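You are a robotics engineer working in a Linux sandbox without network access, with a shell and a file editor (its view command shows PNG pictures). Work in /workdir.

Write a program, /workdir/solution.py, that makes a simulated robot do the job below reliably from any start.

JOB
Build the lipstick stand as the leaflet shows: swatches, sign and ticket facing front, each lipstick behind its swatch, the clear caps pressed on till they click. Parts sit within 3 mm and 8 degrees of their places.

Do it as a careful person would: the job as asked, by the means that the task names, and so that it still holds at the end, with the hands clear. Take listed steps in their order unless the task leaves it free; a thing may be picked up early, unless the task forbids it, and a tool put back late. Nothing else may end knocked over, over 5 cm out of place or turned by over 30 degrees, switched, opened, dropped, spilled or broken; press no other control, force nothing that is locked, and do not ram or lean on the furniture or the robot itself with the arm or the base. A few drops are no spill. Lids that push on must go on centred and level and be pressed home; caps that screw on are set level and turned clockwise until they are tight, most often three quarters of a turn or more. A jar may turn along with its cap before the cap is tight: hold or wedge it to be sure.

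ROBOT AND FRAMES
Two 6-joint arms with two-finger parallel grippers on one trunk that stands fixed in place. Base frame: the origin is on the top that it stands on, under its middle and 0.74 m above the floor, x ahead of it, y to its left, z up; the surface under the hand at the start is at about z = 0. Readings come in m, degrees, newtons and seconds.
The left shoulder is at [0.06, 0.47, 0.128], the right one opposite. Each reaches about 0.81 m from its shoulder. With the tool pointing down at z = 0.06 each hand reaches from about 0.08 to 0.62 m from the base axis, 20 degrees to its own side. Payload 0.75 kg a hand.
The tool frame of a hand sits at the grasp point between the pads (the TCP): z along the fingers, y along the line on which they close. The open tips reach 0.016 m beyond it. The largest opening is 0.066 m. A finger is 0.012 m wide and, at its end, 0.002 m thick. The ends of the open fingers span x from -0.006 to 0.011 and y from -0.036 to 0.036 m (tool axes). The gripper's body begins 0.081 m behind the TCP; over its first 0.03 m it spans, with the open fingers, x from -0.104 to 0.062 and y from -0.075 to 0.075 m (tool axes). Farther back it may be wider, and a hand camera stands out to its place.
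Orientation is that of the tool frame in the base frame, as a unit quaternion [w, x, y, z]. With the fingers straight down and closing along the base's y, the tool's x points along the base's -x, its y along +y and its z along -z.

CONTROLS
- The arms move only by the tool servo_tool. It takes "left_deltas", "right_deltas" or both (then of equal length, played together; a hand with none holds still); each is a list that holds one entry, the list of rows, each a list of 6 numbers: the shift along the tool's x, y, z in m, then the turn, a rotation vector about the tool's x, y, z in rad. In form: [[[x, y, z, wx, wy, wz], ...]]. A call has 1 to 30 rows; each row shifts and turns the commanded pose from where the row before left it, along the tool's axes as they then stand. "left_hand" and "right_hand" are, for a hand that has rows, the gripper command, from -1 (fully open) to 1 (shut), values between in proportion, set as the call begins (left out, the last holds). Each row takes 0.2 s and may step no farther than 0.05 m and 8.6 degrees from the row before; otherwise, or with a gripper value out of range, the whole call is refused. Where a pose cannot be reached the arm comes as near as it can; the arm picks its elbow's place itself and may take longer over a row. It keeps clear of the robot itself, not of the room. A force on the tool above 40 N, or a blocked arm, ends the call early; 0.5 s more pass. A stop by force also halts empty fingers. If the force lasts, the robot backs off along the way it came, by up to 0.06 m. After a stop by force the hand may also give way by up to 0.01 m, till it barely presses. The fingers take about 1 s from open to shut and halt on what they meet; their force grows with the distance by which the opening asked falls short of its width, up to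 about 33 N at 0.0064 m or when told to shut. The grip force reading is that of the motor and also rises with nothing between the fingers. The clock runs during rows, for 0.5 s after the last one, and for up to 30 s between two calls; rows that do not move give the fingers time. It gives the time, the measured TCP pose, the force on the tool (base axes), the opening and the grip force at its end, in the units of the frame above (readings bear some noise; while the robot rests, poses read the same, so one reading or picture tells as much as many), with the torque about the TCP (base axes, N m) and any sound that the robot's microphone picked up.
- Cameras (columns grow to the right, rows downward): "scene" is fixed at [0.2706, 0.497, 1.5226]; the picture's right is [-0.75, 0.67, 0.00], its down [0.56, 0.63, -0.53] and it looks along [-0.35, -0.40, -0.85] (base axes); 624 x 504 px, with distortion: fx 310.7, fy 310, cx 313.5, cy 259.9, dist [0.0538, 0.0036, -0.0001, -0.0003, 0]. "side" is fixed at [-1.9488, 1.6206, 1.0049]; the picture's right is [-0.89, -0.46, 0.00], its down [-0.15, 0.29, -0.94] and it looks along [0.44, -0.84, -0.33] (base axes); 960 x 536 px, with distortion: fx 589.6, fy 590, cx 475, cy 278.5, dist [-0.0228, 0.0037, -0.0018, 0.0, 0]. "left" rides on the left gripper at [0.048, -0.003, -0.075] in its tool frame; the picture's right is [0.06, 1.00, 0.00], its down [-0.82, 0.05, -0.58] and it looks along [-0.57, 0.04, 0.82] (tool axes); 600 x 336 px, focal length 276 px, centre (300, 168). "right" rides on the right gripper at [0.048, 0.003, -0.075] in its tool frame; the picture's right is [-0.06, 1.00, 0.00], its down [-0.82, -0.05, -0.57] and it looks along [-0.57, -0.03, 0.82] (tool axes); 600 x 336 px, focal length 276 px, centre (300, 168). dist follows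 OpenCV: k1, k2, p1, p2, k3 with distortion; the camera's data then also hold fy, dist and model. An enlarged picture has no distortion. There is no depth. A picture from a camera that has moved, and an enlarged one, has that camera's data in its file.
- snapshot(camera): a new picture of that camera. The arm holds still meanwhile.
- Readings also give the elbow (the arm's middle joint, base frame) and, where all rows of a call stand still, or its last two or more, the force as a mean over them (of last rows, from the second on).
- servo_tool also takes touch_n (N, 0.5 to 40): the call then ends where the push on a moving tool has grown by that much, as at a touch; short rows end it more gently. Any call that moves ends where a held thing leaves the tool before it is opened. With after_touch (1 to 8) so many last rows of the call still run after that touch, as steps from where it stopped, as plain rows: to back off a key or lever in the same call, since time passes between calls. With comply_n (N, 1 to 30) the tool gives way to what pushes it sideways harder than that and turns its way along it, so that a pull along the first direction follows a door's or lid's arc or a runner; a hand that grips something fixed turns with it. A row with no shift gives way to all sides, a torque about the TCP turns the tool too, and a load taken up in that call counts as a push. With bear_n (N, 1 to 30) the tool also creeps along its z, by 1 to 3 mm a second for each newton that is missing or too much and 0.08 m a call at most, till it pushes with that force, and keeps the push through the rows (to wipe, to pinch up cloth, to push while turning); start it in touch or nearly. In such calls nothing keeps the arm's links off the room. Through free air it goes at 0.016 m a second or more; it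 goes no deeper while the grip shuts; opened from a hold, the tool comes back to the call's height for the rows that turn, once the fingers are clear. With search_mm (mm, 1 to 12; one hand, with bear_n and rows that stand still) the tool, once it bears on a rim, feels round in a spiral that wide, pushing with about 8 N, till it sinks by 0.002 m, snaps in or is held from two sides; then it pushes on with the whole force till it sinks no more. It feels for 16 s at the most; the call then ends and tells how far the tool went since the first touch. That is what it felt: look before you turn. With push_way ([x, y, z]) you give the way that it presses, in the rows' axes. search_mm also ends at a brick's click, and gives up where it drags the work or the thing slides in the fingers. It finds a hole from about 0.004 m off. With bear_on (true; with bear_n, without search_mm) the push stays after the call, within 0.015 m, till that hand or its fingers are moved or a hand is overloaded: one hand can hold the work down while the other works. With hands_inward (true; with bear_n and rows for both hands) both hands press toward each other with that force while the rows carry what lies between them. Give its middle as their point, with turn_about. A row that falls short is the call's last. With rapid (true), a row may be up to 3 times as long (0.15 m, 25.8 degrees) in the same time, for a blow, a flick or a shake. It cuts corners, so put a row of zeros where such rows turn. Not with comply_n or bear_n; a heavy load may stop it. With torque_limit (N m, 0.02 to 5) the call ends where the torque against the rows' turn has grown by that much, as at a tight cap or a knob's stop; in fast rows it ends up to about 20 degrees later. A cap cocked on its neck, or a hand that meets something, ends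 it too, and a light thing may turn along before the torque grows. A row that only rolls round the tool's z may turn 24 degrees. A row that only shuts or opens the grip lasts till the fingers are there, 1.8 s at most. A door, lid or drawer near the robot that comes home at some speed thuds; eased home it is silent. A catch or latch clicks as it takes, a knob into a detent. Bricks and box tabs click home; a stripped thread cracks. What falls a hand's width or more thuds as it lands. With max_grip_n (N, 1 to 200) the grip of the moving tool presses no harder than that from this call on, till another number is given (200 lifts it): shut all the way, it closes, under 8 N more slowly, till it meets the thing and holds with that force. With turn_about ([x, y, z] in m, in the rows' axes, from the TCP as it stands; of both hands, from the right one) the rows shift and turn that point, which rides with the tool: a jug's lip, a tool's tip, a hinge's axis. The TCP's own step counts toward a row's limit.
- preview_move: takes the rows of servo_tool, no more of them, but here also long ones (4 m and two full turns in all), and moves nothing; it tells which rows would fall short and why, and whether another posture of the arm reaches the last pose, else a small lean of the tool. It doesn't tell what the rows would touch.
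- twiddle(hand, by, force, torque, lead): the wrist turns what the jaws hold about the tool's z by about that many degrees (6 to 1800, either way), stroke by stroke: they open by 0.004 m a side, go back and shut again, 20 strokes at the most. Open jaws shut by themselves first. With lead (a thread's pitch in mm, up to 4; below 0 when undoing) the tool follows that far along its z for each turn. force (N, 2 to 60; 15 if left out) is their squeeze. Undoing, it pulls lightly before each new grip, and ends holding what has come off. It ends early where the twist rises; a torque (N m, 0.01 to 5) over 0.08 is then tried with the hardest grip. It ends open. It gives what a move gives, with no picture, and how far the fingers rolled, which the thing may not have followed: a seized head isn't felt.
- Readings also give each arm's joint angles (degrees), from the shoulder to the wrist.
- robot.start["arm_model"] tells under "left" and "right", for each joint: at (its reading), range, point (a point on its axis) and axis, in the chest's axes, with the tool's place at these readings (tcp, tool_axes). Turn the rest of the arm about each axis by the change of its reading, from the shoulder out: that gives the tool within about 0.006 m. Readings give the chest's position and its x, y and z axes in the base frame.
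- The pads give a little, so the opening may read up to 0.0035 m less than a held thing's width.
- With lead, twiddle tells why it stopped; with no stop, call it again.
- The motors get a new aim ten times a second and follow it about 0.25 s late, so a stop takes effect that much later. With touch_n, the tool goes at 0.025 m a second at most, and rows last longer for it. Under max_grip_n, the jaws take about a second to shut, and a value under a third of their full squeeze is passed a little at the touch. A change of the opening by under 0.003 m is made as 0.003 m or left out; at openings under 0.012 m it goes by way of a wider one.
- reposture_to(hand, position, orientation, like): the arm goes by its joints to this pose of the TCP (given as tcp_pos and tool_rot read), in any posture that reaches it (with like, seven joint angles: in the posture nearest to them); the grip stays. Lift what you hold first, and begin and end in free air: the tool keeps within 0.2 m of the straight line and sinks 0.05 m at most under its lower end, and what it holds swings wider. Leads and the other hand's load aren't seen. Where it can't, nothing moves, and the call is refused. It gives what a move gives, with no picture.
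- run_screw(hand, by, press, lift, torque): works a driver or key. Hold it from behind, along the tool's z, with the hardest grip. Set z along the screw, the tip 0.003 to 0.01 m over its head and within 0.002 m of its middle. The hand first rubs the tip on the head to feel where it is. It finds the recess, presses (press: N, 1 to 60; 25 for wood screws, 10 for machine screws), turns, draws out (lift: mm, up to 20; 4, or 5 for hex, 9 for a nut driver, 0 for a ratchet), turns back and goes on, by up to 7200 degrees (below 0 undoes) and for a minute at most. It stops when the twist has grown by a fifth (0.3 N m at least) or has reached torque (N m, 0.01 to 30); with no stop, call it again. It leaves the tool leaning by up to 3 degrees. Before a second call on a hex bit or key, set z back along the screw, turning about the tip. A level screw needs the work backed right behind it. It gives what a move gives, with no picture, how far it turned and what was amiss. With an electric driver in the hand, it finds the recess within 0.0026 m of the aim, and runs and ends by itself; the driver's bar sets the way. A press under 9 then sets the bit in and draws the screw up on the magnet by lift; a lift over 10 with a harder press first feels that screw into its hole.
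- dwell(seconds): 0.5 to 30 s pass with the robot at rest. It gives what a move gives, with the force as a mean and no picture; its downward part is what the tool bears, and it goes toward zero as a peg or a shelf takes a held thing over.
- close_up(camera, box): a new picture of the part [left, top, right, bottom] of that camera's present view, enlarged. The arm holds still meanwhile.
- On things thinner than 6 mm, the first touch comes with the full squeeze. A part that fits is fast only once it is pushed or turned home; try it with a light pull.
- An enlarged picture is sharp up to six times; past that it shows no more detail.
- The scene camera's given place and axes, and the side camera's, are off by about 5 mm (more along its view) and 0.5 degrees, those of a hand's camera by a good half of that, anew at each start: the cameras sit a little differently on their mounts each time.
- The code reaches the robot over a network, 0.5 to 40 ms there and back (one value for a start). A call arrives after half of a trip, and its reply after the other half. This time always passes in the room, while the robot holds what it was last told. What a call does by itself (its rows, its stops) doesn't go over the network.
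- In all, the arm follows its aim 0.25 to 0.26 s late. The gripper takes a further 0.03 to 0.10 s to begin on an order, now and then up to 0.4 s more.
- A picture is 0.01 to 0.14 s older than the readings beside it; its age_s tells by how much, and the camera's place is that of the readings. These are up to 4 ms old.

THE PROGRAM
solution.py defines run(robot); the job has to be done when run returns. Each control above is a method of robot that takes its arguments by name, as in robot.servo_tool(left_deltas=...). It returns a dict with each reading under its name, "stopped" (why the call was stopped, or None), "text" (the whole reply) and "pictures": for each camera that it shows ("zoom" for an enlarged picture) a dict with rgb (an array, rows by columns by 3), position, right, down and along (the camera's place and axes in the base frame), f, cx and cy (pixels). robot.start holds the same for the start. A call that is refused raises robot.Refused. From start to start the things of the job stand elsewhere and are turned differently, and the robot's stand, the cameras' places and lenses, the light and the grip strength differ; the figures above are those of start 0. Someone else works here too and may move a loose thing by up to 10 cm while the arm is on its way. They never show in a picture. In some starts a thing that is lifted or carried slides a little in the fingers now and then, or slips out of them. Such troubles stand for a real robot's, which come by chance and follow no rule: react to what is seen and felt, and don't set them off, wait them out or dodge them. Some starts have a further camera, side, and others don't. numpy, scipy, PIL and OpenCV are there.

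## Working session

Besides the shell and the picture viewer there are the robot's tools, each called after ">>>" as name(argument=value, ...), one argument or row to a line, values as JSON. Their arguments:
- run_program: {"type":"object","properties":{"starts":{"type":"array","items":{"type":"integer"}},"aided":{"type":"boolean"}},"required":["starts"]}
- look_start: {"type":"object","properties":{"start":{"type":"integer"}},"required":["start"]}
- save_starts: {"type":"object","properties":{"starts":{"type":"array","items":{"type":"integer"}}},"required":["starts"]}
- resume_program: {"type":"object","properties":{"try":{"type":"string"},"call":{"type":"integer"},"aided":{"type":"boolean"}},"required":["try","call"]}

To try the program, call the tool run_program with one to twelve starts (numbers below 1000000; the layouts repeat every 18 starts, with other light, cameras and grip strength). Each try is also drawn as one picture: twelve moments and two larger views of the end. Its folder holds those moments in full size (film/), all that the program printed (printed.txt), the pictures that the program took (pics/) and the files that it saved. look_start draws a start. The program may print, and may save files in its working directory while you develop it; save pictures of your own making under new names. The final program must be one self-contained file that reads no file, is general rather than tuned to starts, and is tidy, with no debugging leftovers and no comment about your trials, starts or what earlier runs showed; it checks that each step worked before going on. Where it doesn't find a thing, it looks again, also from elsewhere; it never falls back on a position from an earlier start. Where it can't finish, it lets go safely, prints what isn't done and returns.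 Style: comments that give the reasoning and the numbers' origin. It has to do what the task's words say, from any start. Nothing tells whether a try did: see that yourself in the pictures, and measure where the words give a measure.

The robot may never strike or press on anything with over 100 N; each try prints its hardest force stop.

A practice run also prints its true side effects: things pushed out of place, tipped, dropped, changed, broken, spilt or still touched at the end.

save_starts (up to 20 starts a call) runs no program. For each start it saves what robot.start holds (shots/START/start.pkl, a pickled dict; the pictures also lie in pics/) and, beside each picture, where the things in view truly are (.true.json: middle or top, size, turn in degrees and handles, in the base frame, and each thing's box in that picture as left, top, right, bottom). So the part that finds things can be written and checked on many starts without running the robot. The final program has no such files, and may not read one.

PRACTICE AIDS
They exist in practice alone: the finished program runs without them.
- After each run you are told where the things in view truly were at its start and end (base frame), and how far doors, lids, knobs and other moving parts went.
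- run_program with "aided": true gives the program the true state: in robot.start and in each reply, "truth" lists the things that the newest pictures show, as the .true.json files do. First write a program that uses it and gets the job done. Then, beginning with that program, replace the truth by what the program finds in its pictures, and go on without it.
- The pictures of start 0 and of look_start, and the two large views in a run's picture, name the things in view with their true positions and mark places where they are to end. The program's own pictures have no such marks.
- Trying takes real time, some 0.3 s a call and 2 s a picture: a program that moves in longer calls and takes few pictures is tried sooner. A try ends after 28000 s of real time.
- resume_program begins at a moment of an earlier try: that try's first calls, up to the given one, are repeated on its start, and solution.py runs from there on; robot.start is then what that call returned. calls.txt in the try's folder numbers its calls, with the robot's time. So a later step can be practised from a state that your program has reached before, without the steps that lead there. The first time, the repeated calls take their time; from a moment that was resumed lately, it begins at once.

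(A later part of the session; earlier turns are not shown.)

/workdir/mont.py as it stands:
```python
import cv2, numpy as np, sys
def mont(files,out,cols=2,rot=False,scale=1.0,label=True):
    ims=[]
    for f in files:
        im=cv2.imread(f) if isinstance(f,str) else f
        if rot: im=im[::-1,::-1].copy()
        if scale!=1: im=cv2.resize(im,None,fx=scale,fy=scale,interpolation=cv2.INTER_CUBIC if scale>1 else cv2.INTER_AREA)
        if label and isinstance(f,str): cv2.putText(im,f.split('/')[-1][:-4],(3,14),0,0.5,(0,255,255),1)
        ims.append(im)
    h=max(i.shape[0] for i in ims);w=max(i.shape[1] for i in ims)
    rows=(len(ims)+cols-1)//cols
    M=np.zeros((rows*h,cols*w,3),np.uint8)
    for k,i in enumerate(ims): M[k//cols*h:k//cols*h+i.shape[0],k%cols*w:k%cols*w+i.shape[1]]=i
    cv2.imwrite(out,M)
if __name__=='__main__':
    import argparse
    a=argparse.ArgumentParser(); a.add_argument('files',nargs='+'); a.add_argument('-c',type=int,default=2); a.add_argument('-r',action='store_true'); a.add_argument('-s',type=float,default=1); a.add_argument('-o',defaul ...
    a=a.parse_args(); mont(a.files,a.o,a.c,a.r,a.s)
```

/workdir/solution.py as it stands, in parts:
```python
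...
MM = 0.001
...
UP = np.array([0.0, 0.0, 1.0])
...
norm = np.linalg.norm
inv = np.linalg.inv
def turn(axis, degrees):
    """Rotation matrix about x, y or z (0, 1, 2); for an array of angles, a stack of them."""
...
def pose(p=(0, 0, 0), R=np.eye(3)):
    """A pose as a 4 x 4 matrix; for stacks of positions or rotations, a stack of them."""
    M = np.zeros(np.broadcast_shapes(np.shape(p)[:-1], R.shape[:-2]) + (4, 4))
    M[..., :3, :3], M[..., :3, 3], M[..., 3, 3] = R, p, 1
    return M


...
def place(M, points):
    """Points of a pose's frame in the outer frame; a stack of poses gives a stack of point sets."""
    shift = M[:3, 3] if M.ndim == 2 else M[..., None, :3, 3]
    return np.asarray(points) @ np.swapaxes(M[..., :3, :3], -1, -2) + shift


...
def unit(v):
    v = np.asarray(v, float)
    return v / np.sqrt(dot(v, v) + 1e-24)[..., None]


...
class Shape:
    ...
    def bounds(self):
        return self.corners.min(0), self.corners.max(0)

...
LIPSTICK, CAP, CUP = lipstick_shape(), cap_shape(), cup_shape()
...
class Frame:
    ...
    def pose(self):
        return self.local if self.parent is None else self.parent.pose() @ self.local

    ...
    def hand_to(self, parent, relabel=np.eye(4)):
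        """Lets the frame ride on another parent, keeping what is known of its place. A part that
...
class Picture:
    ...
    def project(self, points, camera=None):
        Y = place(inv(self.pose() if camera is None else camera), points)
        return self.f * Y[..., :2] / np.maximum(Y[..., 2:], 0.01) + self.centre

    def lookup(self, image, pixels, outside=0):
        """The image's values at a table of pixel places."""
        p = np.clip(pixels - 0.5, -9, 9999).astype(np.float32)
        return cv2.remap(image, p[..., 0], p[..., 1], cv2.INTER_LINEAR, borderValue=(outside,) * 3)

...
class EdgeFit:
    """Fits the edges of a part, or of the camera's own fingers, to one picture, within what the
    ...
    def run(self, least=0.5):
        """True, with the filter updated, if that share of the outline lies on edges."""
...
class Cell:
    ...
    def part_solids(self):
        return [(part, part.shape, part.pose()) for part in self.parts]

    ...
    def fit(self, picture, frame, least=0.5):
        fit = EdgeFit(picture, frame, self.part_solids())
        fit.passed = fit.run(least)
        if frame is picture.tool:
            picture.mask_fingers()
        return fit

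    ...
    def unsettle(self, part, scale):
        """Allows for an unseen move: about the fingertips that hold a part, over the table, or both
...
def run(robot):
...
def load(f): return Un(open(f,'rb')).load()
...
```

```bash
cd /workdir && sed -n 140,284p src/b_shapes.py && cat x5.py && cat devwrap.py
```

```text
# A part's frame has x to the right, y to the back and z up as the stand is seen from the front.
PLINTH_TOP, PANEL_X, PANEL_Y, TICKET_Y, CUP_X, CUP_Y = 22, 85, 25, -66, 75, -58
LOW_STEP, HIGH_STEP, NOTCH = (0, -34, 16), (0, 8, 56), (0, 41.5, 80)  # where parts rest on a panel
HOLE_PITCH, HOLE_FLOOR, COLLAR = 46.7, 4, 31.7  # in a bar, and the height of a lipstick's case
TICKET_DEPTH, CUP_DEPTH, RACK_TOP = 10, 8, 18


def plinth_shape():
    s = Shape().block(220, 170, 2, PLINTH_TOP, DARK, trim=6)
    for side in (-1, 1):
        s.slot(side * PANEL_X, PANEL_Y, PLINTH_TOP, 6.9, 81)
        s.ring((side * CUP_X, CUP_Y, PLINTH_TOP), 18.5, kind=HOLE, wall=-1)
    s.slot(0, TICKET_Y, PLINTH_TOP, 71, 4)
    return s


def panel_shape():
    """The origin is on the shoulder, over the middle of the tenon."""
    s = Shape()
    s.prism([(-55, 0), (-40, 0), (-40, -14), (40, -14), (40, 0), (55, 0), (55, 110), (43.7, 110), (43.7, 90),
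             (39.5, 90), (39.5, 110), (29, 110), (29, 56), (16, 56), (16, 70.5), (0, 70.5), (0, 56), (-13, 56),
             (-13, 16), (-26, 16), (-26, 30.5), (-42, 30.5), (-42, 16), (-55, 16)], 0, -3, 3)
    for ys, zs in (((-40, 40), (-14, 16)), ((-55, 55), (0, 16)), ((-42, -26), (0, 30.5)), ((-13, 55), (0, 56)),
                   ((0, 16), (0, 70.5)), ((29, 55), (0, 110))):
        s.box((-3, 3), ys, zs)
    return s


def bar_shape():
    s = Shape().block(200, 38, 0, 16, trim=4)
    for x in (-HOLE_PITCH, 0, HOLE_PITCH):
        s.ring((x, 0, 15.7), 11.3, kind=HOLE, wall=-1)
        s.imprint((x - 17, x + 17), -19, (2, 14))
    for side in (-1, 1):
        s.slot(side * PANEL_X, 0, 15.6, 7.7, 17.8)
    return s


def sign_shape():
    """Its two slits straddle the panels' posts."""
    s = Shape().box((-100, 100), (-1.5, 1.5), (0, 85))
    slit = [(side * PANEL_X + dx, z) for side in (1, -1) for dx, z in ((3.75, 0), (3.75, 10), (-3.75, 10), (-3.75, 0))]
    outline = [(-100, 82), (-97, 85), (97, 85), (100, 82), (100, 0), *slit, (-100, 0)]
    s.prism([(z, x) for x, z in outline], 1, -1.5, 1.5)
    s.imprint((-96, 96), -1.5, (29, 82.5))
    return s


def lipstick_shape():
    s = Shape().cylinder(10, 0, COLLAR).cylinder(8, COLLAR, 48).cylinder(6, 48, 68)
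    for radius, low, high in ((10, 0, COLLAR), (8, COLLAR + 2, 48), (6, 50, 59)):
        s.flanks(radius, low, high)
    s.ring((0, 0, 0), 10, -UP)
    s.ring((0, 0, COLLAR), 10)
    s.ring((0, 0, 48), 8)
    return s


def cap_shape():
    """Its top is bevelled and 1.7 mm thick. The far wall of the bore shows through as a darker band."""
    s = Shape(clear=True).cylinder(10.5, 0, 43)
    s.flanks(10.5, 0, 42)
    s.ring((0, 0, 0), 10.5, -UP)
    s.ring((0, 0, 42.7), 9.7)
    s.flanks(8.5, 1, 41)
    s.ring((0, 0, 0.7), 8.6, 0 * UP, wall=-1)
    s.ring((0, 0, 41.3), 8.5, 0 * UP, wall=-1)
    return s


def cup_shape():
    s = Shape().cylinder(17.8, 0, 42)
    s.flanks(17.8, 0, 42)
    s.ring((0, 0, 0), 17.8, -UP)
    s.ring((0, 0, 42), 17.8)
    s.ring((0, 0, 41.5), 15, kind=HOLE, wall=-1)
    return s


PLINTH, PANEL, BAR, SIGN = plinth_shape(), panel_shape(), bar_shape(), sign_shape()
LIPSTICK, CAP, CUP = lipstick_shape(), cap_shape(), cup_shape()
TICKET = Shape().block(70, 3, 0, 40)

PINCH = np.array([3, 0, 10]) * MM  # the fingers touch with their last 12 mm; this is the middle of that
# The edges of a finger that its own camera sees against the room: the near outer edge, the tip of
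# the inner face and that face's far edge, each with its outward side. y counts from the inner face.
FINGER_EDGES = (((8.3, 1.9, 15.6), (14, 13.9, -12.4), (1, 0, 1)),
                ((8.3, 0, 15.6), (-1.5, 0, 15.7), (0, -1, 0)),
                ((-1.5, 0, 15.7), (-19.5, 5, -33.9), (0, -1, 0)))
# Convex pieces of a finger (blade, knuckle, root), as sections: z, x from, x to, y from, y to.
FINGER_PIECES = (((16.2, -2, 8.5, 0, 1.8), (-35, -18.5, 21, 4, 16.5)),
                 ((-27, 12, 22, 3, 15), (-36, 12, 27.5, 3, 18), (-46, 8, 27, 3, 18)),
                 ((-35, -18.5, 21, 4, 16.5), (-52, -22, 22, 4, 40), (-62, -22, 22, 4, 40)))
# Sections that enclose the whole finger, and balls (x, y, z, radius) that enclose the rest of the
# hand: rail, camera, the large bracket opposite it, motor and wrist.
FINGER_HULL = np.array([(-81, -22, 22, 0, 22), (-60, -22, 27, 4, 19), (-35, -20, 27.5, 4, 18),
                        (-12, -12, 16, 2, 13), (16, -2, 8.5, 0, 2)])
HAND_BALLS = MM * np.array([(x, y, -98, 18) for x in (-9, 9) for y in range(-60, 61, 20)]
                           + [(49, 0, -84, 17), (34, 0, -96, 14), (-84, -12, -126, 27), (-84, 12, -126, 27),
                              (-48, 0, -135, 24), (0, 0, -130, 33), (0, 0, -165, 35), (0, 0, -200, 42)])


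def finger_shape(width):
    s = Shape()
    for side in (-1, 1):
        mirror, half = np.array([1, side, 1]), np.array([0, width / MM / 2, 0])
        for a, b, out in FINGER_EDGES:
            a, b, out = (a + half) * mirror, (b + half) * mirror, out * mirror
            for start, end in ((a, (a + b) / 2), ((a + b) / 2, b)):
                s.line(start, end, out, out, DARK, trim=1)
    return s


def finger_sections(levels):
    return zip(levels, *(np.interp(levels, FINGER_HULL[:, 0], column) for column in FINGER_HULL.T[1:]))


def hand_shape(width):
    """The hand as solids, for the other arm to keep off and to look past."""
    s = Shape().box((-27, 27), (-78, 78), (-116, -81)).box((27, 66), (-17, 17), (-110, -67))
    s.box((-111, 0), (-39, 39), (-160, -99)).cylinder(42, -240, -110)
    sections, half = list(finger_sections((16, 9, 1, -9, -21, -36, -81))), width / MM / 2
    for (top, _, _, inner, _), (bottom, x0, x1, _, outer) in zip(sections, sections[1:]):
        s.box((x0, x1), (half + inner, half + outer), (bottom, top))
        s.box((x0, x1), (-half - outer, -half - inner), (bottom, top))
    return s


def finger_pieces(width):
    """The corner points of each convex piece of both fingers, in the tool frame."""
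    return [np.array([(x * MM, side * (y * MM + width / 2), z * MM)
                      for z, x0, x1, y0, y1 in piece for x in (x0, x1) for y in (y0, y1)])
            for side in (-1, 1) for piece in FINGER_PIECES]


def finger_points(width):
    """Points over the surface of both fingers, in the tool frame."""
    sections = finger_sections((16, 11, 5, -2, -10, -19, -29, -40, -52, -66))
    one = MM * np.array([(x, y, z) for z, x0, x1, y0, y1 in sections
                         for x in np.linspace(x0, x1, 4) for y in (y0, y1)]) + [0, width / 2, 0]
    return np.vstack([one, one * [1, -1, 1]])


import resource
def run(robot):
    D.robot=robot; summary=[]
    try:
        if RESUME: c,_,D.n=load(RESUME)
        else:
            c=Builder(robot); c.persist(c.survey); say('SURVEYED missing',[p.name for p in c.missing])
            if c.missing: print('missing',[p.name for p in c.missing])
        for k,seat in enumerate(c.seats()):
            if k<len(c.done): continue
            if k>LAST: break
            save_state(c,k); say('STEP',k,seat.name); D.pecks=''
            try: c.persist(c.fill,seat); c.done.append(seat)
            finally: summary.append(f'{k}{D.pecks}')
            say('DONE',k,D.pecks)
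        save_state(c,99); c.withdraw()
    except Exception: say(traceback.format_exc()); print(traceback.format_exc()[-400:])
    print(' '.join(summary),f'{resource.getrusage(0).ru_maxrss>>10}MB cpu {time.process_time():.0f}')
    finish()
# ---------------- development wrapper ----------------
import pickle, time, os, traceback, sys
np.set_printoptions(suppress=True, linewidth=200, precision=2)
class D: n=0; log=[]; pics=0; t0=time.time(); cell=None; cur=None
def say(*a):
    s=' '.join(str(x) for x in a); D.log.append(f'[{D.n} {getattr(D,"clock",0):.0f}s] {s}')
    if hasattr(D,'robot'): open('live.txt','a').write(D.log[-1]+'\n')
def loud(*a):
    say(*a); print(f'[{D.n}]',*a)
def flush():
    if D.cur is not None:
        pic,fits,n=D.cur; D.cur=None
        im=(255*(pic.rgb/255)**.75).astype('u1')[:,:,::-1].copy()
        c,_=cv2.findContours(pic.fingers,cv2.RETR_LIST,cv2.CHAIN_APPROX_NONE);cv2.drawContours(im,c,-1,(255,128,0),1)
        for name,(u,ag,ol,ok,sup) in fits.items():
            for p,a,o in zip(u,ag,ol):
                if abs(p).max()<5000: cv2.circle(im,(int(p[0]),int(p[1])),1 if o else 0,((0,255,0) if ok else (0,255,255)) if a else (0,0,255),-1)
        im=im[::-1,::-1].copy()
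        cv2.putText(im,f'{n} {pic.tool.hand} '+' '.join(f'{k[:12]}:{v[4]:.2f}' for k,v in fits.items()),(3,14),0,.45,(255,255,0),1)
        cv2.imwrite(f'o{n:04d}.jpg',im,[1,88])
def wrap(cls,name):
    def deco(f):
        old=getattr(cls,name)
        setattr(cls,name,lambda self,*a,**k:f(old,self,*a,**k))
    return deco
@wrap(Cell,'call')
def _(old,self,control,**k):
    flush()
    r=old(self,control,**k); D.n+=1
    D.clock=r.get('clock',getattr(D,'clock',0))
    if r.get('stopped'): say('STOP',r['stopped'])
    if 'heard' in r.get('text',''): say('SOUND',re.search('heard.*',r['text']).group(0))
    for l in r.get('text','').split('\n'):
        if l and not re.match(r'(clock|(left|right)_[a-z_ ]+|chest \w+|(left|right) joints allow.*|age_s|truth):|stop',l) and 'pictures' not in l and control not in('snapshot','close_up','preview_move'): say('TEXT',l[:200])
    if 'truth' in r: D.truth=r['truth']
    return r
@wrap(Cell,'picture')
def _(old,self,arm,*a,**k):
    p=old(self,arm,*a,**k); D.cur=(p,{},D.n); D.pics+=1
    if SAVE_PICS:
        D.light=1; dump((self,p),f'p{D.n:04d}.pkl'); D.light=0
    return p
def record(pic,fit,name):
    if D.cur is not None and D.cur[0] is pic and fit.seen:
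        u=pic.project(place(fit.frame.pose(),fit.samples[:,POINT]))
        D.cur[1][name]=(u,getattr(fit,'agrees',np.zeros(len(u),bool)),fit.outline,fit.passed,fit.support)
@wrap(Cell,'fit')
def _(old,self,pic,frame,*a,**k):
    f=old(self,pic,frame,*a,**k)
    if a==(0.6,): D.closer=f'closer {f.support:.2f} n={f.outline.sum()}'; record(pic,f,frame.name)
    if a==(0.8,):
        if f.seen: D.riders=getattr(D,'riders','')+f' {frame.name[:3]}:{f.support:.2f}'
        return f
    (getattr(D,'tracking',0) or record(pic,f,getattr(frame,'name','fingers')))
    if not getattr(D,'tracking',0) and f.seen: say('  fit',getattr(frame,'name','fingers'),f.passed,f'{f.support:.2f} n={f.outline.sum()} z={norm(f.z):.1f}')
    return f
def mmdeg(s): return s*([1000]*3+[57.3]*3)
@wrap(Cell,'track')
def _(old,self,pic,part,*a,**k):
    M=inv(pic.pose())@part.pose(); D.tracking=1
    f=old(self,pic,part,*a,**k); record(pic,f,f'{part.name}{self.filter.blocks.index(part)}'); D.tracking=0
    if f.passed and f.support>.6:
        J,off,con,mer=f.profiles(max(3,int(f.scale.mean()*.0012))); kk=(mer*np.exp(-.5*(off/off[-1]*1.5)**2)).argmax(1); m=mer[np.arange(len(kk)),kk]
        D.res.append((part.name,part.parent in self.arms,part.parent is pic.tool,f.samples[:,[NUMBER,KIND]].astype('u1'),(off[kk]/f.scale*1000).astype('f2'),m.astype('f2'),f.scale.mean()/1000,D.n))
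    say('  track',pic.tool.hand,f'f={pic.f:.0f}',part.name,f.passed,f'{f.support:.2f} n={f.outline.sum()} z={norm(f.z):.1f}',mmdeg(step_of(inv(M)@inv(pic.pose())@part.pose())),getattr(D,'riders','')); D.riders=''
    return f
@wrap(Arm,'follow')
def _(old,self,postures,*a,**k):
    old(self,postures,*a,**k)
    if getattr(D,'quiet',0): return
    e=mmdeg(step_of(inv(pose(self.pose(postures[-1])[:3,3]))@pose(self.pose()[:3,3])))[:3]
    say(sys._getframe(2).f_code.co_name,self.hand,len(postures),'dq',self.q-postures[-1],'mm',e,'F',self.cell.reply[self.hand+'_contact_force'],f'w={self.width*1000:.1f}')
D.lags=[]; D.res=[]
@wrap(Arm,'learn_lag')
def _(old,self,side,moved):
    D.lags.append((self.hand,inverse(SHOULDER[self.hand],self.command),self.q,side,moved,self.held is not None,D.n)); old(self,side,moved)
@wrap(Arm,'settle')
def _(old,self,goal,points,tol,*a):
    n=D.n; D.quiet=1
    try: old(self,goal,points,tol,*a)
    finally: D.quiet=0
    say('settle',self.hand,D.n-n,'calls',((place(self.pose(),points)-place(self.pose(goal),points))*1000).ravel())
@wrap(Arm,'press')
def _(old,self,point,N,until=lambda:False):
    q0=self.q; n=[0]
    def tell():
        if n[0]: say('press',list(N)[n[0]-1],'dq',self.q-q0,'mm',(place(self.pose(),point)-place(self.pose(q0),point))*1000,'F',self.cell.reply[self.hand+'_contact_force'],f'w={self.width*1000:.1f}')
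        n[0]+=1
    def u():
        tell(); r=until()
        if r: D.pecks=getattr(D,'pecks','')+f'({list(N)[max(n[0]-2,0)]})'; n[0]=0
        return r
    old(self,point,N,u); tell()
@wrap(Handler,'peck')
def _(old,self,arm,mouth,free):
    r=old(self,arm,mouth,free); say('PECK',r); D.pecks=getattr(D,'pecks','')+'+-'[not r]; return r
@wrap(Handler,'enter')
def _(old,self,*a):
    r=old(self,*a); say('HOME',r); D.pecks=getattr(D,'pecks','')+'Hh'[not r]; return r
@wrap(Finder,'try_at')
def _(old,self,part,M,pics):
    D.vs=[]; D.tracking=1; D.closer=''; r=old(self,part,M,pics); D.tracking=0
    say('try_at',part.name,r,M[:2,3]*1000,f'{heading(M):.0f} lean {lean(M):.0f}',np.array(D.vs),len(part.pictures),D.closer)
    if r and lean(M)>45: loud('LYING',part.name,M[:2,3]*1000)
    return r
@wrap(Finder,'verify')
def _(old,self,*a):
    v=old(self,*a); getattr(D,'vs',[]).append(v); return v
@wrap(Finder,'read')
def _(old,self,part):
    h=heading(part.pose()); old(self,part); say('read',part.name,part.colours.ravel(),f'{h:.0f}->{heading(part.pose()):.0f}')
@wrap(Finder,'strike_off')
def _(old,self,part):
    say('strike_off',part.name,part.pose()[:3,3]*1000); old(self,part)
Seat.__getstate__=lambda self:{**vars(self),'fits':None}
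Part.__getstate__=lambda self:{**vars(self),'pictures':[]} if getattr(D,'light',0) else vars(self)
Picture.__getstate__=lambda self:{**vars(self),'rgb':self.rgb.astype('u1')}
Picture.__setstate__=lambda self,d:vars(self).update(d,rgb=d['rgb'].astype('f4'))
Grip.__reduce__=lambda self:(int,(0,))
@wrap(Cell,'best_views')
def _(old,self,arm,part,host,pts,*a):
    t=time.time(); Q=old(self,arm,part,host,pts,*a); say('best_views',len(Q),f'doubt {doubt(self.filter.between(part,host),pts)*1000:.2f} t={time.time()-t:.1f}'); return Q
@wrap(Arm,'route')
def _(old,self,goal):
    t=time.time(); r=old(self,goal)
    if r is None or time.time()-t>1.5: say('route',self.hand,r is not None,f't={time.time()-t:.1f}',np.array(self.clearance(np.array([self.q,goal])))[:,:].ravel()*1000)
    if r is None and hasattr(D,'robot'): D.light=1; dump((self,goal),f'r{D.n:04d}.pkl'); D.light=0
    return r
@wrap(Arm,'may')
def _(old,self,M):
    r=old(self,M)
    if not r: say('MAY NOT'); D.pecks=getattr(D,'pecks','')+'x'
    return r
@wrap(Arm,'grip')
def _(old,self,w,**k):
    old(self,w,**k); say('grip',self.hand,f'{w*1000:.1f} -> {self.width*1000:.1f}',self.cell.reply[self.hand+'_grip_force'])
@wrap(Seat,'error')
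def _(old,self):
    e=old(self); s=f'{e[0]*1000:.2f} {e[1]*1000:.2f} {e[2]:.1f}'
    if s!=getattr(D,'se',0): say('seat error',self.part.name,s)
    D.se=s; return e
@wrap(Handler,'choose')
def _(old,self,*a,**k):
    t=time.time(); r=old(self,*a,**k)
    if not r: say('choose NONE'); return r
    say('choose',r[0].name,r[0].pose()[:3,3]*1000,r[1].hand,'toolz',r[2].tool[:3,2],'toolx',r[2].tool[:3,0],f'w={r[2].width*1000:.0f} spin {heading(r[3]):.0f} t={time.time()-t:.1f}'); return r
NAMED={k:v for k,v in list(globals().items()) if isinstance(v,(Shape,type)) and getattr(v,'__module__',None)==__name__}
NAMED.update({'stock_'+v.name:v for v in STOCK}); NAMED.update({'kind_'+v.name:KINDS[v.shape] for v in STOCK[1:]})
IDS={id(v):k for k,v in NAMED.items()}
class Pk(pickle.Pickler):
    def persistent_id(self,o): return 'robot' if o is getattr(D,'robot',D) else IDS.get(id(o))
class Un(pickle.Unpickler):
    def persistent_load(self,k): return getattr(D,'robot',None) if k=='robot' else NAMED[k]
def dump(o,f):
    with open(f,'wb') as h: Pk(h).dump(o)
def load(f): return Un(open(f,'rb')).load()
def save_state(cell,tag): dump((cell,tag,D.n),f'state_{D.n:04d}.pkl')
def finish():
    flush(); pickle.dump(D.lags,open('lags.pkl','wb')); pickle.dump(D.res,open('res.pkl','wb')); open('log.txt','w').write('\n'.join(D.log)+'\n'); print('calls',D.n,'pics',D.pics,f'{time.time()-D.t0:.0f}s')
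SAVE_PICS=False; RESUME=None; LAST=99; FIRST=0
@wrap(Builder,'recover')
def _(old,self,trouble,seat):
    say('TROUBLE',seat and seat.name,trouble); D.pecks=getattr(D,'pecks','')+'!'; old(self,trouble,seat)
@wrap(Handler,'move_aside')
def _(old,self,part,seat=None):
    t=time.time(); say('MOVE_ASIDE',part.name); D.pecks=getattr(D,'pecks','')+'M'; r=old(self,part,seat); say('moved',r,part.pose()[:3,3]*1000,part.pose()[:3,2],f't={time.time()-t:.0f}'); return r

SKIP_CLICK=()
Cell.clicked=False; Seat.entered=True
@wrap(Handler,'click')
def _(old,self,arm,point):
    if arm.held and len(self.done) in SKIP_CLICK: return True
    r=old(self,arm,point)
    if not r: say('SLID'); D.pecks+='S'
    return r
@wrap(Handler,'push_home')
def _(old,self,seat):
    say('PUSH_HOME'); D.pecks+='P'; old(self,seat)
Arm.trail=[]
```

```bash
cd /workdir && cat src/d_motion.py
```

```text
# ----------------------------------------------------------------------------------------------
# Moving the arms
# ----------------------------------------------------------------------------------------------
class Stuck(Exception):
    """A step can't be done in the way that was tried."""


class HeldBack(Stuck):
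    """The robot ended a move by itself, at the end of its reach or to keep off its own body."""


class Refusal(Stuck):
    """The robot turned a call down, so nothing has moved."""


class Gone(Stuck):
    """A part isn't where it was."""

    def __init__(self, part):
        super().__init__(f"the {part.name} isn't where it was")
        self.part = part


FULLY_OPEN = 0.066
# On its way a hand keeps this far from everything, since it trails its aim by up to a centimetre,
# and this high over the table, where somebody may have moved a lipstick (68 mm).
MARGIN, HEADROOM = 18 * MM, 80 * MM
LEVER = np.radians([0.5, 0.5, 0.4, 0.15, 0.22, 0.12])  # about how far a degree of each joint moves the hand
FOREARM_SHAPE = Shape().cylinder(36, -35, 300)
UPPER_ARM_SHAPE = Shape().cylinder(42, 0, 325).box((0, 90), (-35, 35), (270, 330))
PARK = {"left": pose((0.30, 0.45, 0.27), DOWN), "right": pose((0.33, -0.45, 0.29), DOWN)}


class Arm(Tool):
    """Takes a tool to true poses. A joint stops short of its aim by a sag under the arm's weight and
    by a play that friction leaves toward the side it came from; both are learnt as it moves."""
    # Measured in free air, in degrees: sag and added play for each kg m, and the play without load.
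    SAG, DRAG = np.array([0, 1.15, 0.9, 5.0, 7.0, 0]), np.array([0, 0.95, 0.85, 0, 0, 0])
    PLAY = np.array([0.17, 0.03, 0.05, 0.13, 0.22, 0.16])
    # Every move also misses its aim at random, by about 0.4 mm and 0.08 degrees; per joint that is:
    JITTER = np.array([0.07, 0.12, 0.2, 0.12, 0.17, 0.14])
    GIVE = np.array([1.0, 0.22, 0.25, 0.8, 0.8, 3.0])  # degrees for each N m; 1.4 N a mm at the hand
    JOINT_SETS = np.array(list(itertools.product((False, True), repeat=6))[1:])

    def __init__(self, cell, hand):
        super().__init__(cell.filter, hand, cell.robot.start)
        self.cell, self.held, self.held_width, self.trail = cell, None, 0.0, []
        self.lag = np.tile([0.0, 1.0, 1.0], (6, 1))  # for each joint an offset, and shares of sag and play
        self.lag_doubt = np.tile(np.diag([0.1, 0.2, 0.2]) ** 2, (6, 1, 1))
        self.lose_track()

    @property
    def other(self):
        return next(arm for arm in self.cell.arms if arm is not self)

    def holds(self):
        """The fingers shut further as soon as a part is out of them."""
        return self.held is not None and self.width > 0.6 * self.held_width

    # -- clearance -----------------------------------------------------------------------------
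    def solids(self):
        Rs, points, _ = links(self.stand.local, self.true_joints())
        return [(self, hand_shape(self.width), self.pose()), (self, FOREARM_SHAPE, pose(points[2], Rs[2])),
                (self, UPPER_ARM_SHAPE, pose(points[1], Rs[1]))]

    def clearance(self, Q, width=None, load=None, ignore=()):
        """For a stack of postures: the gap to everything else, and the height over the table.
        The load is given by points in the tool frame; left out, it is the held part."""
        if load is None:
            load = place(self.held.local, self.held.shape.skin) if self.held else np.zeros((0, 3))
        Rs, joints, tcp = links(self.stand.local, self.true_joints(Q))
        fine = np.vstack([finger_points(self.width if width is None else width), load])
        forearm = [joints[2] + Rs[2][..., 2] * along for along in np.linspace(0, FOREARM, 9)]
        upper_arm = [joints[1] + Rs[1][..., 2] * along for along in (0.22, 0.26, UPPER_ARM)]
        points = np.concatenate([place(pose(tcp, Rs[5]), np.vstack([fine, HAND_BALLS[:, :3]])),
                                 np.stack(forearm + upper_arm, 1)], 1)
        radii = np.r_[np.zeros(len(fine)), HAND_BALLS[:, 3] + 4 * MM, [0.038] * 9, [0.027] * 3]
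        gaps, lows, highs = np.full(len(Q), 0.05), points.min(1) - 0.07, points.max(1) + 0.07
        for _, shape, M in self.cell.solids(self, self.held or self, *ignore):
            corners, (low, high) = place(M, shape.corners), shape.bounds
            rows = np.flatnonzero(((corners.min(0) < highs) & (corners.max(0) > lows)).all(1))
            local = place(inv(M), points[rows])
            beyond = np.maximum(np.maximum(low - local, local - high), 0)
            row, column = np.nonzero(np.sqrt(dot(beyond, beyond)) <= np.maximum(gaps[rows, None], 0) + radii)
            np.minimum.at(gaps, rows[row], shape.distance(local[row, column]) - radii[column])
        return gaps, (points[..., 2] - radii).min(1)

    def route(self, goal):
        """The shortest free chain of straight joint moves over a few sampled postures, or None.
        The margins shrink toward the two ends to what these have themselves."""
        ends = np.array([self.q, goal])
        tools, (end_gaps, end_heights) = self.pose(ends), self.clearance(ends)
        least_room = min(joint_room(ends).min(), 0) - 1

        def free(Q):
            M = self.pose(Q)[:, None]
            away = (norm((M - tools)[..., :3, 3] * [1, 1, 0.3], axis=-1)
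                    + 0.05 * norm((M - tools)[..., :3, :3], axis=(-1, -2)))
            gaps, heights = self.clearance(Q)
            return ((gaps >= np.minimum(MARGIN, (end_gaps - 2 * MM + 0.3 * away).min(1)))
                    & (heights >= np.minimum(HEADROOM, (end_heights - 2 * MM + 0.6 * away).min(1)))
                    & (joint_room(Q) > least_room))

        steps = np.array([0.02, 0.04, 0.07, 0.11, 0.16, 0.22])
        backed = [M @ pose(-np.outer(steps[:4], UP)) for M in tools]
        lifted = self.joints_for(np.vstack([*backed, *(raised(M, steps) for M in tools)]))
        drawn = (np.linspace(*lifted[[-8, -2]], 120)
                 + self.cell.rng.standard_normal((120, 6)) * [20, 14, 18, 20, 20, 30])
        nodes = np.vstack([ends, lifted[free(lifted)], drawn[free(drawn)][:40]])
        costs = norm((nodes[:, None] - nodes) * LEVER, axis=-1) + 0.03
        tested = set()
        while len(tested) < 250:
            before = dijkstra(costs, indices=0, return_predecessors=True)[1]
            if before[1] < 0:
                break
            chain = [1]
            while chain[0]:
                chain.insert(0, before[chain[0]])
            for a, b in zip(chain, chain[1:]):
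                if (a, b) not in tested:
                    tested.add((a, b))
                    if not free(np.linspace(nodes[a], nodes[b], int(costs[a, b] / 0.01))).all():
                        costs[a, b] = costs[b, a] = 0
                        break
            else:
                return nodes[chain]
        return None

    # -- commands ------------------------------------------------------------------------------
    def lag_terms(self, q, side):
        moments = weight_moments(q)
        return np.c_[np.ones(6), self.SAG * moments, side * (self.PLAY + self.DRAG * np.abs(moments))]

    def aim_for(self, q, side=0):
        """The aim that brings each joint to q, moving to that side; with no side, that keeps it there."""
        return q + (self.lag_terms(q, side) * self.lag).sum(1)

    def lose_track(self):
        """Rows count from the robot's own aim, which isn't told at the start or after a stop."""
        self.command, self.tracked = forward(SHOULDER[self.hand], self.q), False
        self.lag_doubt[:, 0, 0] += self.JITTER ** 2 * 9

    def regain_track(self):
        """Sets the aim outright, a little over where the hand is, once that is in free air."""
        if self.tracked or self.cell.rack and min(self.clearance(self.q[None])) < 0.015:
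            return
        command = raised(forward(SHOULDER[self.hand], self.aim_for(self.q)), 5 * MM)
        quaternion = np.roll(Rotation.from_matrix(command[:3, :3]).as_quat(), 1)
        with contextlib.suppress(Refusal):
            reply = self.cell.call("reposture_to", hand=self.hand, position=command[:3, 3].tolist(),
                                   orientation=quaternion.tolist(), like=self.cell.reply[self.hand + "_joint angles"])
            self.command, self.tracked = command, True
            self.check(reply)

    def bend_elbow(self):
        """An elbow that starts at or past its stretch (11 degrees) would follow rows to the wrong side,
        up to its stop. An arc up and down again at full stretch swings it over to the right one."""
        for _ in range(3):
            start = self.q
            if self.cell.reply[self.hand + "_joint angles"][3] > 19:
                return
            for rise, elbow in ((12, 11.5), (6, 11.5), (2, 22), (2, 40)):
                goal = start + np.array([rise, (elbow - start[2]) / 2]) @ [[0, -1, 0, 0, 1, 0], [0, -1, 2, 0, -1, 0]]
                with contextlib.suppress(HeldBack):
                    self.play_aims(np.linspace(inverse(SHOULDER[self.hand], self.command), goal, 6)[1:])

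    def check(self, reply):
        """Raises unless a move ran to its end with the part still in the fingers."""
        if reply["stopped"] or "out of reach" in reply["text"]:
            self.lose_track()
            self.other.tracked = False
            if reply["stopped"]:
                raise Stuck(f"the {self.hand} arm was {reply['stopped']}")
            raise HeldBack(f"the {self.hand} arm fell short")
        if self.held and not self.holds():
            raise Stuck(f"the {self.held.name} slipped out of the fingers")

    def may(self, M):
        """Asks the robot whether it would let the tool go to a true pose, or 3 mm nearer to its foot."""
        nearer = pose(3 * MM * unit((self.stand.local - M)[:3, 3] * [1, 1, 0])) @ M
        way = np.linspace(self.q, self.joints_for(raised(M, 0.08)), 6)[1:]
        targets = [self.command, *forward(SHOULDER[self.hand], [*way, self.aim_for(self.joints_for(nearer))])]
        rows = [step_of(inv(a) @ b).tolist() for a, b in zip(targets, targets[1:])]
        text = self.cell.call("preview_move", **{self.hand + "_deltas": [rows]})["text"]
        return not re.search(rf"row [\d, ]*{len(rows)} .*robot's body", text)

    def play_aims(self, aims):
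        """Sends the joints' aims as rows, none over 48 mm or 8.3 degrees (the limits are 50 and 8.6)."""
        rows = []
        for aim in aims:
            target = forward(SHOULDER[self.hand], aim)
            step = step_of(inv(self.command) @ target)
            count = int(max(norm(step[:3]) / 0.048, np.degrees(norm(step[3:])) / 8.3)) + 1
            for left in range(count, 0, -1):
                row = step_of(inv(self.command) @ target) / left
                rows.append(row.tolist())
                self.command = self.command @ nudge(row)
        try:
            for k in range(0, len(rows), 30):
                self.check(self.cell.call("servo_tool", **{self.hand + "_deltas": [rows[k:k + 30]]}))
        except Refusal:
            self.lose_track()
            raise

    def follow(self, postures, free=True, primed=False):
        """Goes through postures, aiming each joint beyond them by its lag. Primed, it first takes up
        the play, so that all joints start together. Only free air teaches anything about the lag."""
        start, q, side, aims = self.q, self.q, np.zeros(6), []
        for posture in postures:
            moving = np.abs(posture - q) > 0.2 * self.JITTER
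            side, q = np.where(moving, np.sign(posture - q), side), np.where(moving, posture, q)
            if primed and not aims:
                aims.append(self.aim_for(start, 0.8 * side))
            aims.append(self.aim_for(q, side))
        self.play_aims(aims)
        self.lag_doubt[:, 0, 0] += (self.JITTER * (0.15 + 2 * norm((q - start) * LEVER))) ** 2
        miss = norm((self.pose(q) - self.pose())[:3, 3])  # as a rule 1 to 4 mm
        self.tracked &= miss < 8 * MM
        if miss > 25 * MM:
            self.lose_track()
            raise Stuck(f"the {self.hand} arm didn't get to where it was sent")
        if free:
            self.learn_lag(side, np.abs(self.q - start) > 0.3 * self.JITTER)

    def learn_lag(self, side, moved):
        h = self.lag_terms(self.q, side)
        Ph = np.einsum("jab,jb->ja", self.lag_doubt, h)
        surprise = inverse(SHOULDER[self.hand], self.command) - self.aim_for(self.q, side)
        variance = np.maximum((Ph * h).sum(1) + self.JITTER ** 2, (surprise / 3) ** 2)
        gain = Ph * (moved * (side != 0) / variance)[:, None]
        self.lag = self.lag + gain * surprise[:, None]
        self.lag_doubt = self.lag_doubt - gain[:, :, None] * Ph[:, None]

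    def travel_to_any(self, goals):
        """Goes round all that is known to the first of a few postures that has a free way, if one has."""
        for goal in goals[:6]:
            self.regain_track()
            chain = self.route(goal)
            if chain is not None:
                with contextlib.suppress(HeldBack):
                    self.follow_chain(chain)
                    return True
        return False

    def reach(self, goal):
        """Seeks a way to a posture anew, backing out along the last way for as long as it finds none."""
        trail = list(self.trail)
        while not self.travel_to_any([goal] * 3):
            if not (trail and self.travel_to_any([trail.pop()])):
                return False
        return True

    def travel(self, goal):
        """Goes to a posture, the other arm making way if it has to."""
        if not self.travel_to_any([goal]):
            if not self.other.held:
                self.other.park()
            if not self.reach(goal):
                raise Stuck(f"the {self.hand} arm finds no free way")

    def follow_chain(self, chain):
        postures, self.trail = [], chain[:-1]
        for a, b in zip(chain, chain[1:]):  # each leg eases in and out, so that no corner is cut
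            count = int(norm((b - a) * LEVER) / 0.03) + 2
            postures += [a + (b - a) * (1 - np.cos(np.pi * k / count)) / 2 for k in range(1, count + 1)]
        self.follow(postures)

    def park(self):
        goal = self.joints_for(PARK[self.hand])
        return np.abs(goal - self.q).max() < 5 or self.reach(goal)

    def claim(self, tools):
        """Sends the other arm away if it is in the way of those poses."""
        Q = self.joints_for(np.array(tools))
        if self.clearance(Q, ignore=[None, *self.cell.parts])[0].min() < MARGIN and not self.other.park():
            raise Stuck(f"the {self.other.hand} arm can't make way")

    def slide(self, M, free=True, pace=10 * MM):
        """Goes to a true pose in a straight line, at that pace for each row."""
        start = self.pose()
        step = step_of(inv(start) @ M)
        count = int(max(norm(step[:3]), 0.15 * norm(step[3:])) / pace) + 1
        self.follow([self.joints_for(start @ nudge(step * k / count)) for k in range(1, count + 1)], free, True)

    def lower(self, step):
        """Goes down by a step; False if something bears the hand before it is half way."""
        level = self.pose()[2, 3]
        self.slide(raised(self.pose(), -step), free=False, pace=2.5 * MM)
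        return self.pose()[2, 3] < level - step / 2

    def swung(self, q, point, height):
        """That posture with a point of the tool brought to a height by the shoulder alone. Friction
        holds the other joints meanwhile, so this is the one move that has next to no jitter sideways."""
        at = place(self.pose(q), [point])
        rate = point_motion(joint_twists(self.stand.local, self.true_joints(q)), at)[0, 2, 1]
        return q + np.eye(6)[1] * (height - at[0, 2]) / rate

    def settle(self, goal, points, tolerance, free=True):
        """Corrects till points of the tool would pass within the tolerance of where the goal has them,
        on a swing of the shoulder. Each time only those joints move that gain more than they jitter."""
        M, J = self.pose(goal), joint_twists(self.stand.local, self.true_joints(goal))
        V = point_motion(J, place(M, points))
        sideways = V[:, :2] - V[:, :2, 1, None] * (V[:, 2] / V[:, 2, 1, None])[:, None]
        A = np.vstack([sideways.reshape(-1, 6) / tolerance, V[:, 2] / (1.2 * MM), J[3:] / np.radians(1)])
        chosen = A * self.JOINT_SETS[:, None]
        jitter = ((chosen @ np.linalg.solve(J, twists(M) * spread(0.4, 0.08))) ** 2).sum((1, 2))
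        for k in range(12 if free else 6):
            miss = A @ (goal - self.q)
            if np.abs(miss).max() < 1 + 0.06 * k:
                break
            steps = np.linalg.pinv(chosen) @ miss
            self.follow([self.q + steps[np.argmin(((miss - steps @ A.T) ** 2).sum(1) + 0.2 * jitter)]], free)

    def press(self, point, newtons, until=lambda: False):
        """Pushes a point of the tool straight down with each of those forces in turn, till a test holds.
        Pushed harder, the arm would bend aside; each stage corrects for what the last one showed."""
        J = joint_twists(self.stand.local, self.true_joints())
        rise = point_motion(J, place(self.pose(), [point]))[0, 2]
        goal, trim, upward = self.q, np.zeros(6), np.linalg.solve(J, np.r_[UP, 0, 0, 0])
        for torques in np.outer(newtons, -np.degrees(rise)):
            if until():
                break
            self.play_aims([self.aim_for(goal, 0.7 * np.tanh(torques / 0.2)) + self.GIVE * torques + trim] * 2)
            goal = goal + upward * (rise @ (self.q - goal))
            trim = trim + 0.6 * (goal - self.q)

    def grip(self, width):
        """Opens to that width, or shuts; the command runs from 1 (shut) to -1 (fully open)."""
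        command = 1 - 2 * min(width, FULLY_OPEN) / FULLY_OPEN
        self.cell.call("servo_tool", **{self.hand + "_deltas": [[[0.0] * 6]], self.hand + "_hand": command})

    def clear_view(self):
        """Opens the fingers wide, if they have the room, so that they hide less from the camera."""
        if self.width < FULLY_OPEN - 3 * MM and self.clearance(self.q[None], FULLY_OPEN)[0] > 8 * MM:
            self.grip(FULLY_OPEN)

    def viewpoints(self, centres, distances, elevations, count=4000):
        """Random free postures that have one of the centres in the picture's half without fingers."""
        draw = functools.partial(self.cell.rng.uniform, size=count)
        level = np.array([[0.0, 0, 1], [1, 0, 0], [0, 1, 0]])  # looking along x; the picture is upside down
        R = turn(2, draw(0, 360)) @ turn(1, draw(*elevations)) @ level @ turn(2, draw(-25, 25))
        eyes = self.cell.rng.choice(np.atleast_2d(centres), count) - R[..., 2] * draw(*distances)[:, None]
        tools = pose(eyes, R @ turn(0, draw(-20, -8))) @ inv(self.camera.local)
        Q = self.joints_for(tools)
        Q = Q[joint_room(Q) > 4][:400]
        gaps, heights = self.clearance(Q)
        return Q[(gaps > MARGIN + 4 * MM) & (heights > HEADROOM)]
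```

```bash
cd /workdir && ls runs | tail -14 && cat mo.py lg.py && cat t.py | head -60; cat build.py
```

```text
034_start30
034_start32
034_start40
035_start16
036_start39
036_start44
036_start45
036_start46
036_start47
036_start48
036_start49
036_start50
036_start57
036_start75
import sys,glob
from mont import mont
d=sorted(glob.glob(f'/workdir/runs/{int(sys.argv[1].split("_")[0]):03d}_start'+(sys.argv[1].split('_')[1] if '_' in sys.argv[1] else '*')))[0]
fs=[]
for a in sys.argv[2:]:
    lo,hi=(a.split('-')+[a])[:2]
    fs+=[f for f in sorted(glob.glob(d+'/o*.jpg')) if int(lo)<=int(f[-8:-4])<=int(hi)]
import cv2
mont([cv2.imread(f) for f in fs],'/workdir/tmp/m.png',2 if len(fs)<=4 else 3,scale=1 if len(fs)<=4 else .85)
"""lg.py 20_8 a b [regex]: compact log"""
import sys,re,glob
r,s=sys.argv[1].split('_'); d=f'/workdir/runs/{int(r):03d}_start{s}'
import os
f=d+'/log.txt' if os.path.exists(d+'/log.txt') else d+'/live.txt'
for l in open(f):
    m=re.match(r'\[(\d+) ',l)
    if not m or not int(sys.argv[2])<=int(m.group(1))<=int(sys.argv[3]): continue
    if len(sys.argv)>4 and not re.search(sys.argv[4],l): continue
    l=re.sub(r'dq \[.*?\] ','',l); l=re.sub(r' \d+s\]','',l)[1:]
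    l=re.sub(r'-?\d+\.\d*',lambda m:m.group(0) if 0<float(m.group(0))<=1 and re.search(r'(True|False) $',l[:m.start()]) else f'{float(m.group(0)):.1f}'.replace('-0.0','0').replace('.0',''),l)
    print(re.sub(r'\s+',' ',l).replace('[ ','[').replace(' ]',']')[:150])
from solution import *
import glob
from mont import mont
FLIP=pose(CAP.bounds[1] * UP, turn(0, 180))
ims=[]
def both(f,pick):
    c,pic=load(f); cap=pick(c); before=c.filter.save(); out=[]
    for rel in (pose(),FLIP):
        c.filter.restore(before); cap.hand_to(cap.parent,rel); c.unsettle(cap,.5)
        fit=EdgeFit(pic,cap,c.part_solids()); ok=fit.run(.3)
        if not fit.seen: return None
        ring=fit.samples[:,RADIUS]==0
        out.append((fit.support,fit.agrees[ring&fit.outline].mean(),fit.agrees[ring].mean()))
    u=pic.project(place(cap.pose(),CAP.corners)); lo=np.maximum(u.min(0)-15,0).astype(int); hi=(u.max(0)+15).astype(int)
    im=pic.rgb[lo[1]:hi[1],lo[0]:hi[0],::-1][::-1,::-1]; im=np.clip((im-im.mean())*3+128,0,255).astype('u1')
    s=400/max(im.shape[:2]); im=cv2.resize(im,None,fx=s,fy=s,interpolation=cv2.INTER_CUBIC); im=np.pad(im,((0,401-im.shape[0]),(0,max(0,250-im.shape[1])),(0,0)))[:,:250]
    return np.array(out),im
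for s,ns in ((39,(728,730,737,747,749,767,769)),):
    for n in ns:
        o,im=both(f'runs/036_start{s}/p{n:04d}.pkl',lambda c:c.tried_grips[-1][0]); print(s,n,o[0],o[1]); ims.append(im)
for f in sorted(glob.glob('runs/036_start39/p05[0-9][0-9].pkl'))[1:9]:
    r=both(f,lambda c:c.tried_grips[-1][0])
    if r: print(f[-9:],r[0][0],r[0][1]); ims.append(r[1])
cv2.imwrite('tmp/m.png',np.vstack([np.hstack(ims[:7]),np.hstack(ims[7:14])]))
"""build.py final | build.py X.py [VAR=value ...]  -> solution.py"""
import sys,glob
src='\n'.join(open(f).read().rstrip('\n')+'\n\n' for f in sorted(glob.glob('/workdir/src/*.py'))).rstrip('\n')+'\n'
if sys.argv[1]!='final':
    src+='\n'+open('/workdir/devwrap.py').read()+'\n'+open(sys.argv[1]).read()+'\n'+'\n'.join(sys.argv[2:])+'\n'
compile(src,'solution.py','exec')
open('/workdir/solution.py','w').write(src)
```

```bash
cd /workdir && cat > t.py <<'EOF'
from solution import *
T=[('036_start39',n,1) for n in (728,730,747,749)]+[('036_start57',n,1) for n in (812,814,833,837)]+[('036_start75',n,1) for n in (672,674,690,693)]+[('033_start3',n,0) for n in (654,657)]
FLIP=pose(CAP.bounds[1] * UP, turn(0, 180))
ims=[]
for d,n,fl in T:
    c,pic=load(f'runs/{d}/p{n:04d}.pkl')
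    cap=min([p for p in c.parts if p.shape is CAP],key=lambda p:norm(p.pose()[:3,3]-pic.pose()[:3,3]))
    if fl: cap.hand_to(cap.parent,FLIP)
    c.unsettle(cap,.5); fit=EdgeFit(pic,cap,c.part_solids()); fit.run(.3)
    M=cap.pose(); eye=place(inv(M),pic.pose()[:3,3]); 
    # rectify: plane through the axis facing the eye
    side=unit(np.cross(UP,eye)); zz,xx=np.meshgrid(np.arange(52,-9,-.125),np.arange(-14,14,.125),indexing='ij')
    P=MM*(zz[...,None]*UP+xx[...,None]*side)
    im=pic.lookup(pic.rgb,pic.project(place(M,P.reshape(-1,3))).reshape(*zz.shape,2))
    im=np.clip((im/np.median(im,(0,1))-1)*500+140,0,255).astype('u1')[:,:,::-1].copy()
    ang=np.degrees(np.arcsin(unit(eye-0.0215*UP)[2]))
    cv2.putText(im,f'{n} a{ang:.0f} d{norm(eye)*1000:.0f} s{fit.scale.mean()/1000:.1f}',(3,14),0,.5,(0,0,255),1); ims.append(im)
cv2.imwrite('tmp/m.png',np.vstack([np.hstack(ims[:7]),np.hstack(ims[7:14])]))
EOF
python t.py
```

```text
(no output)
```

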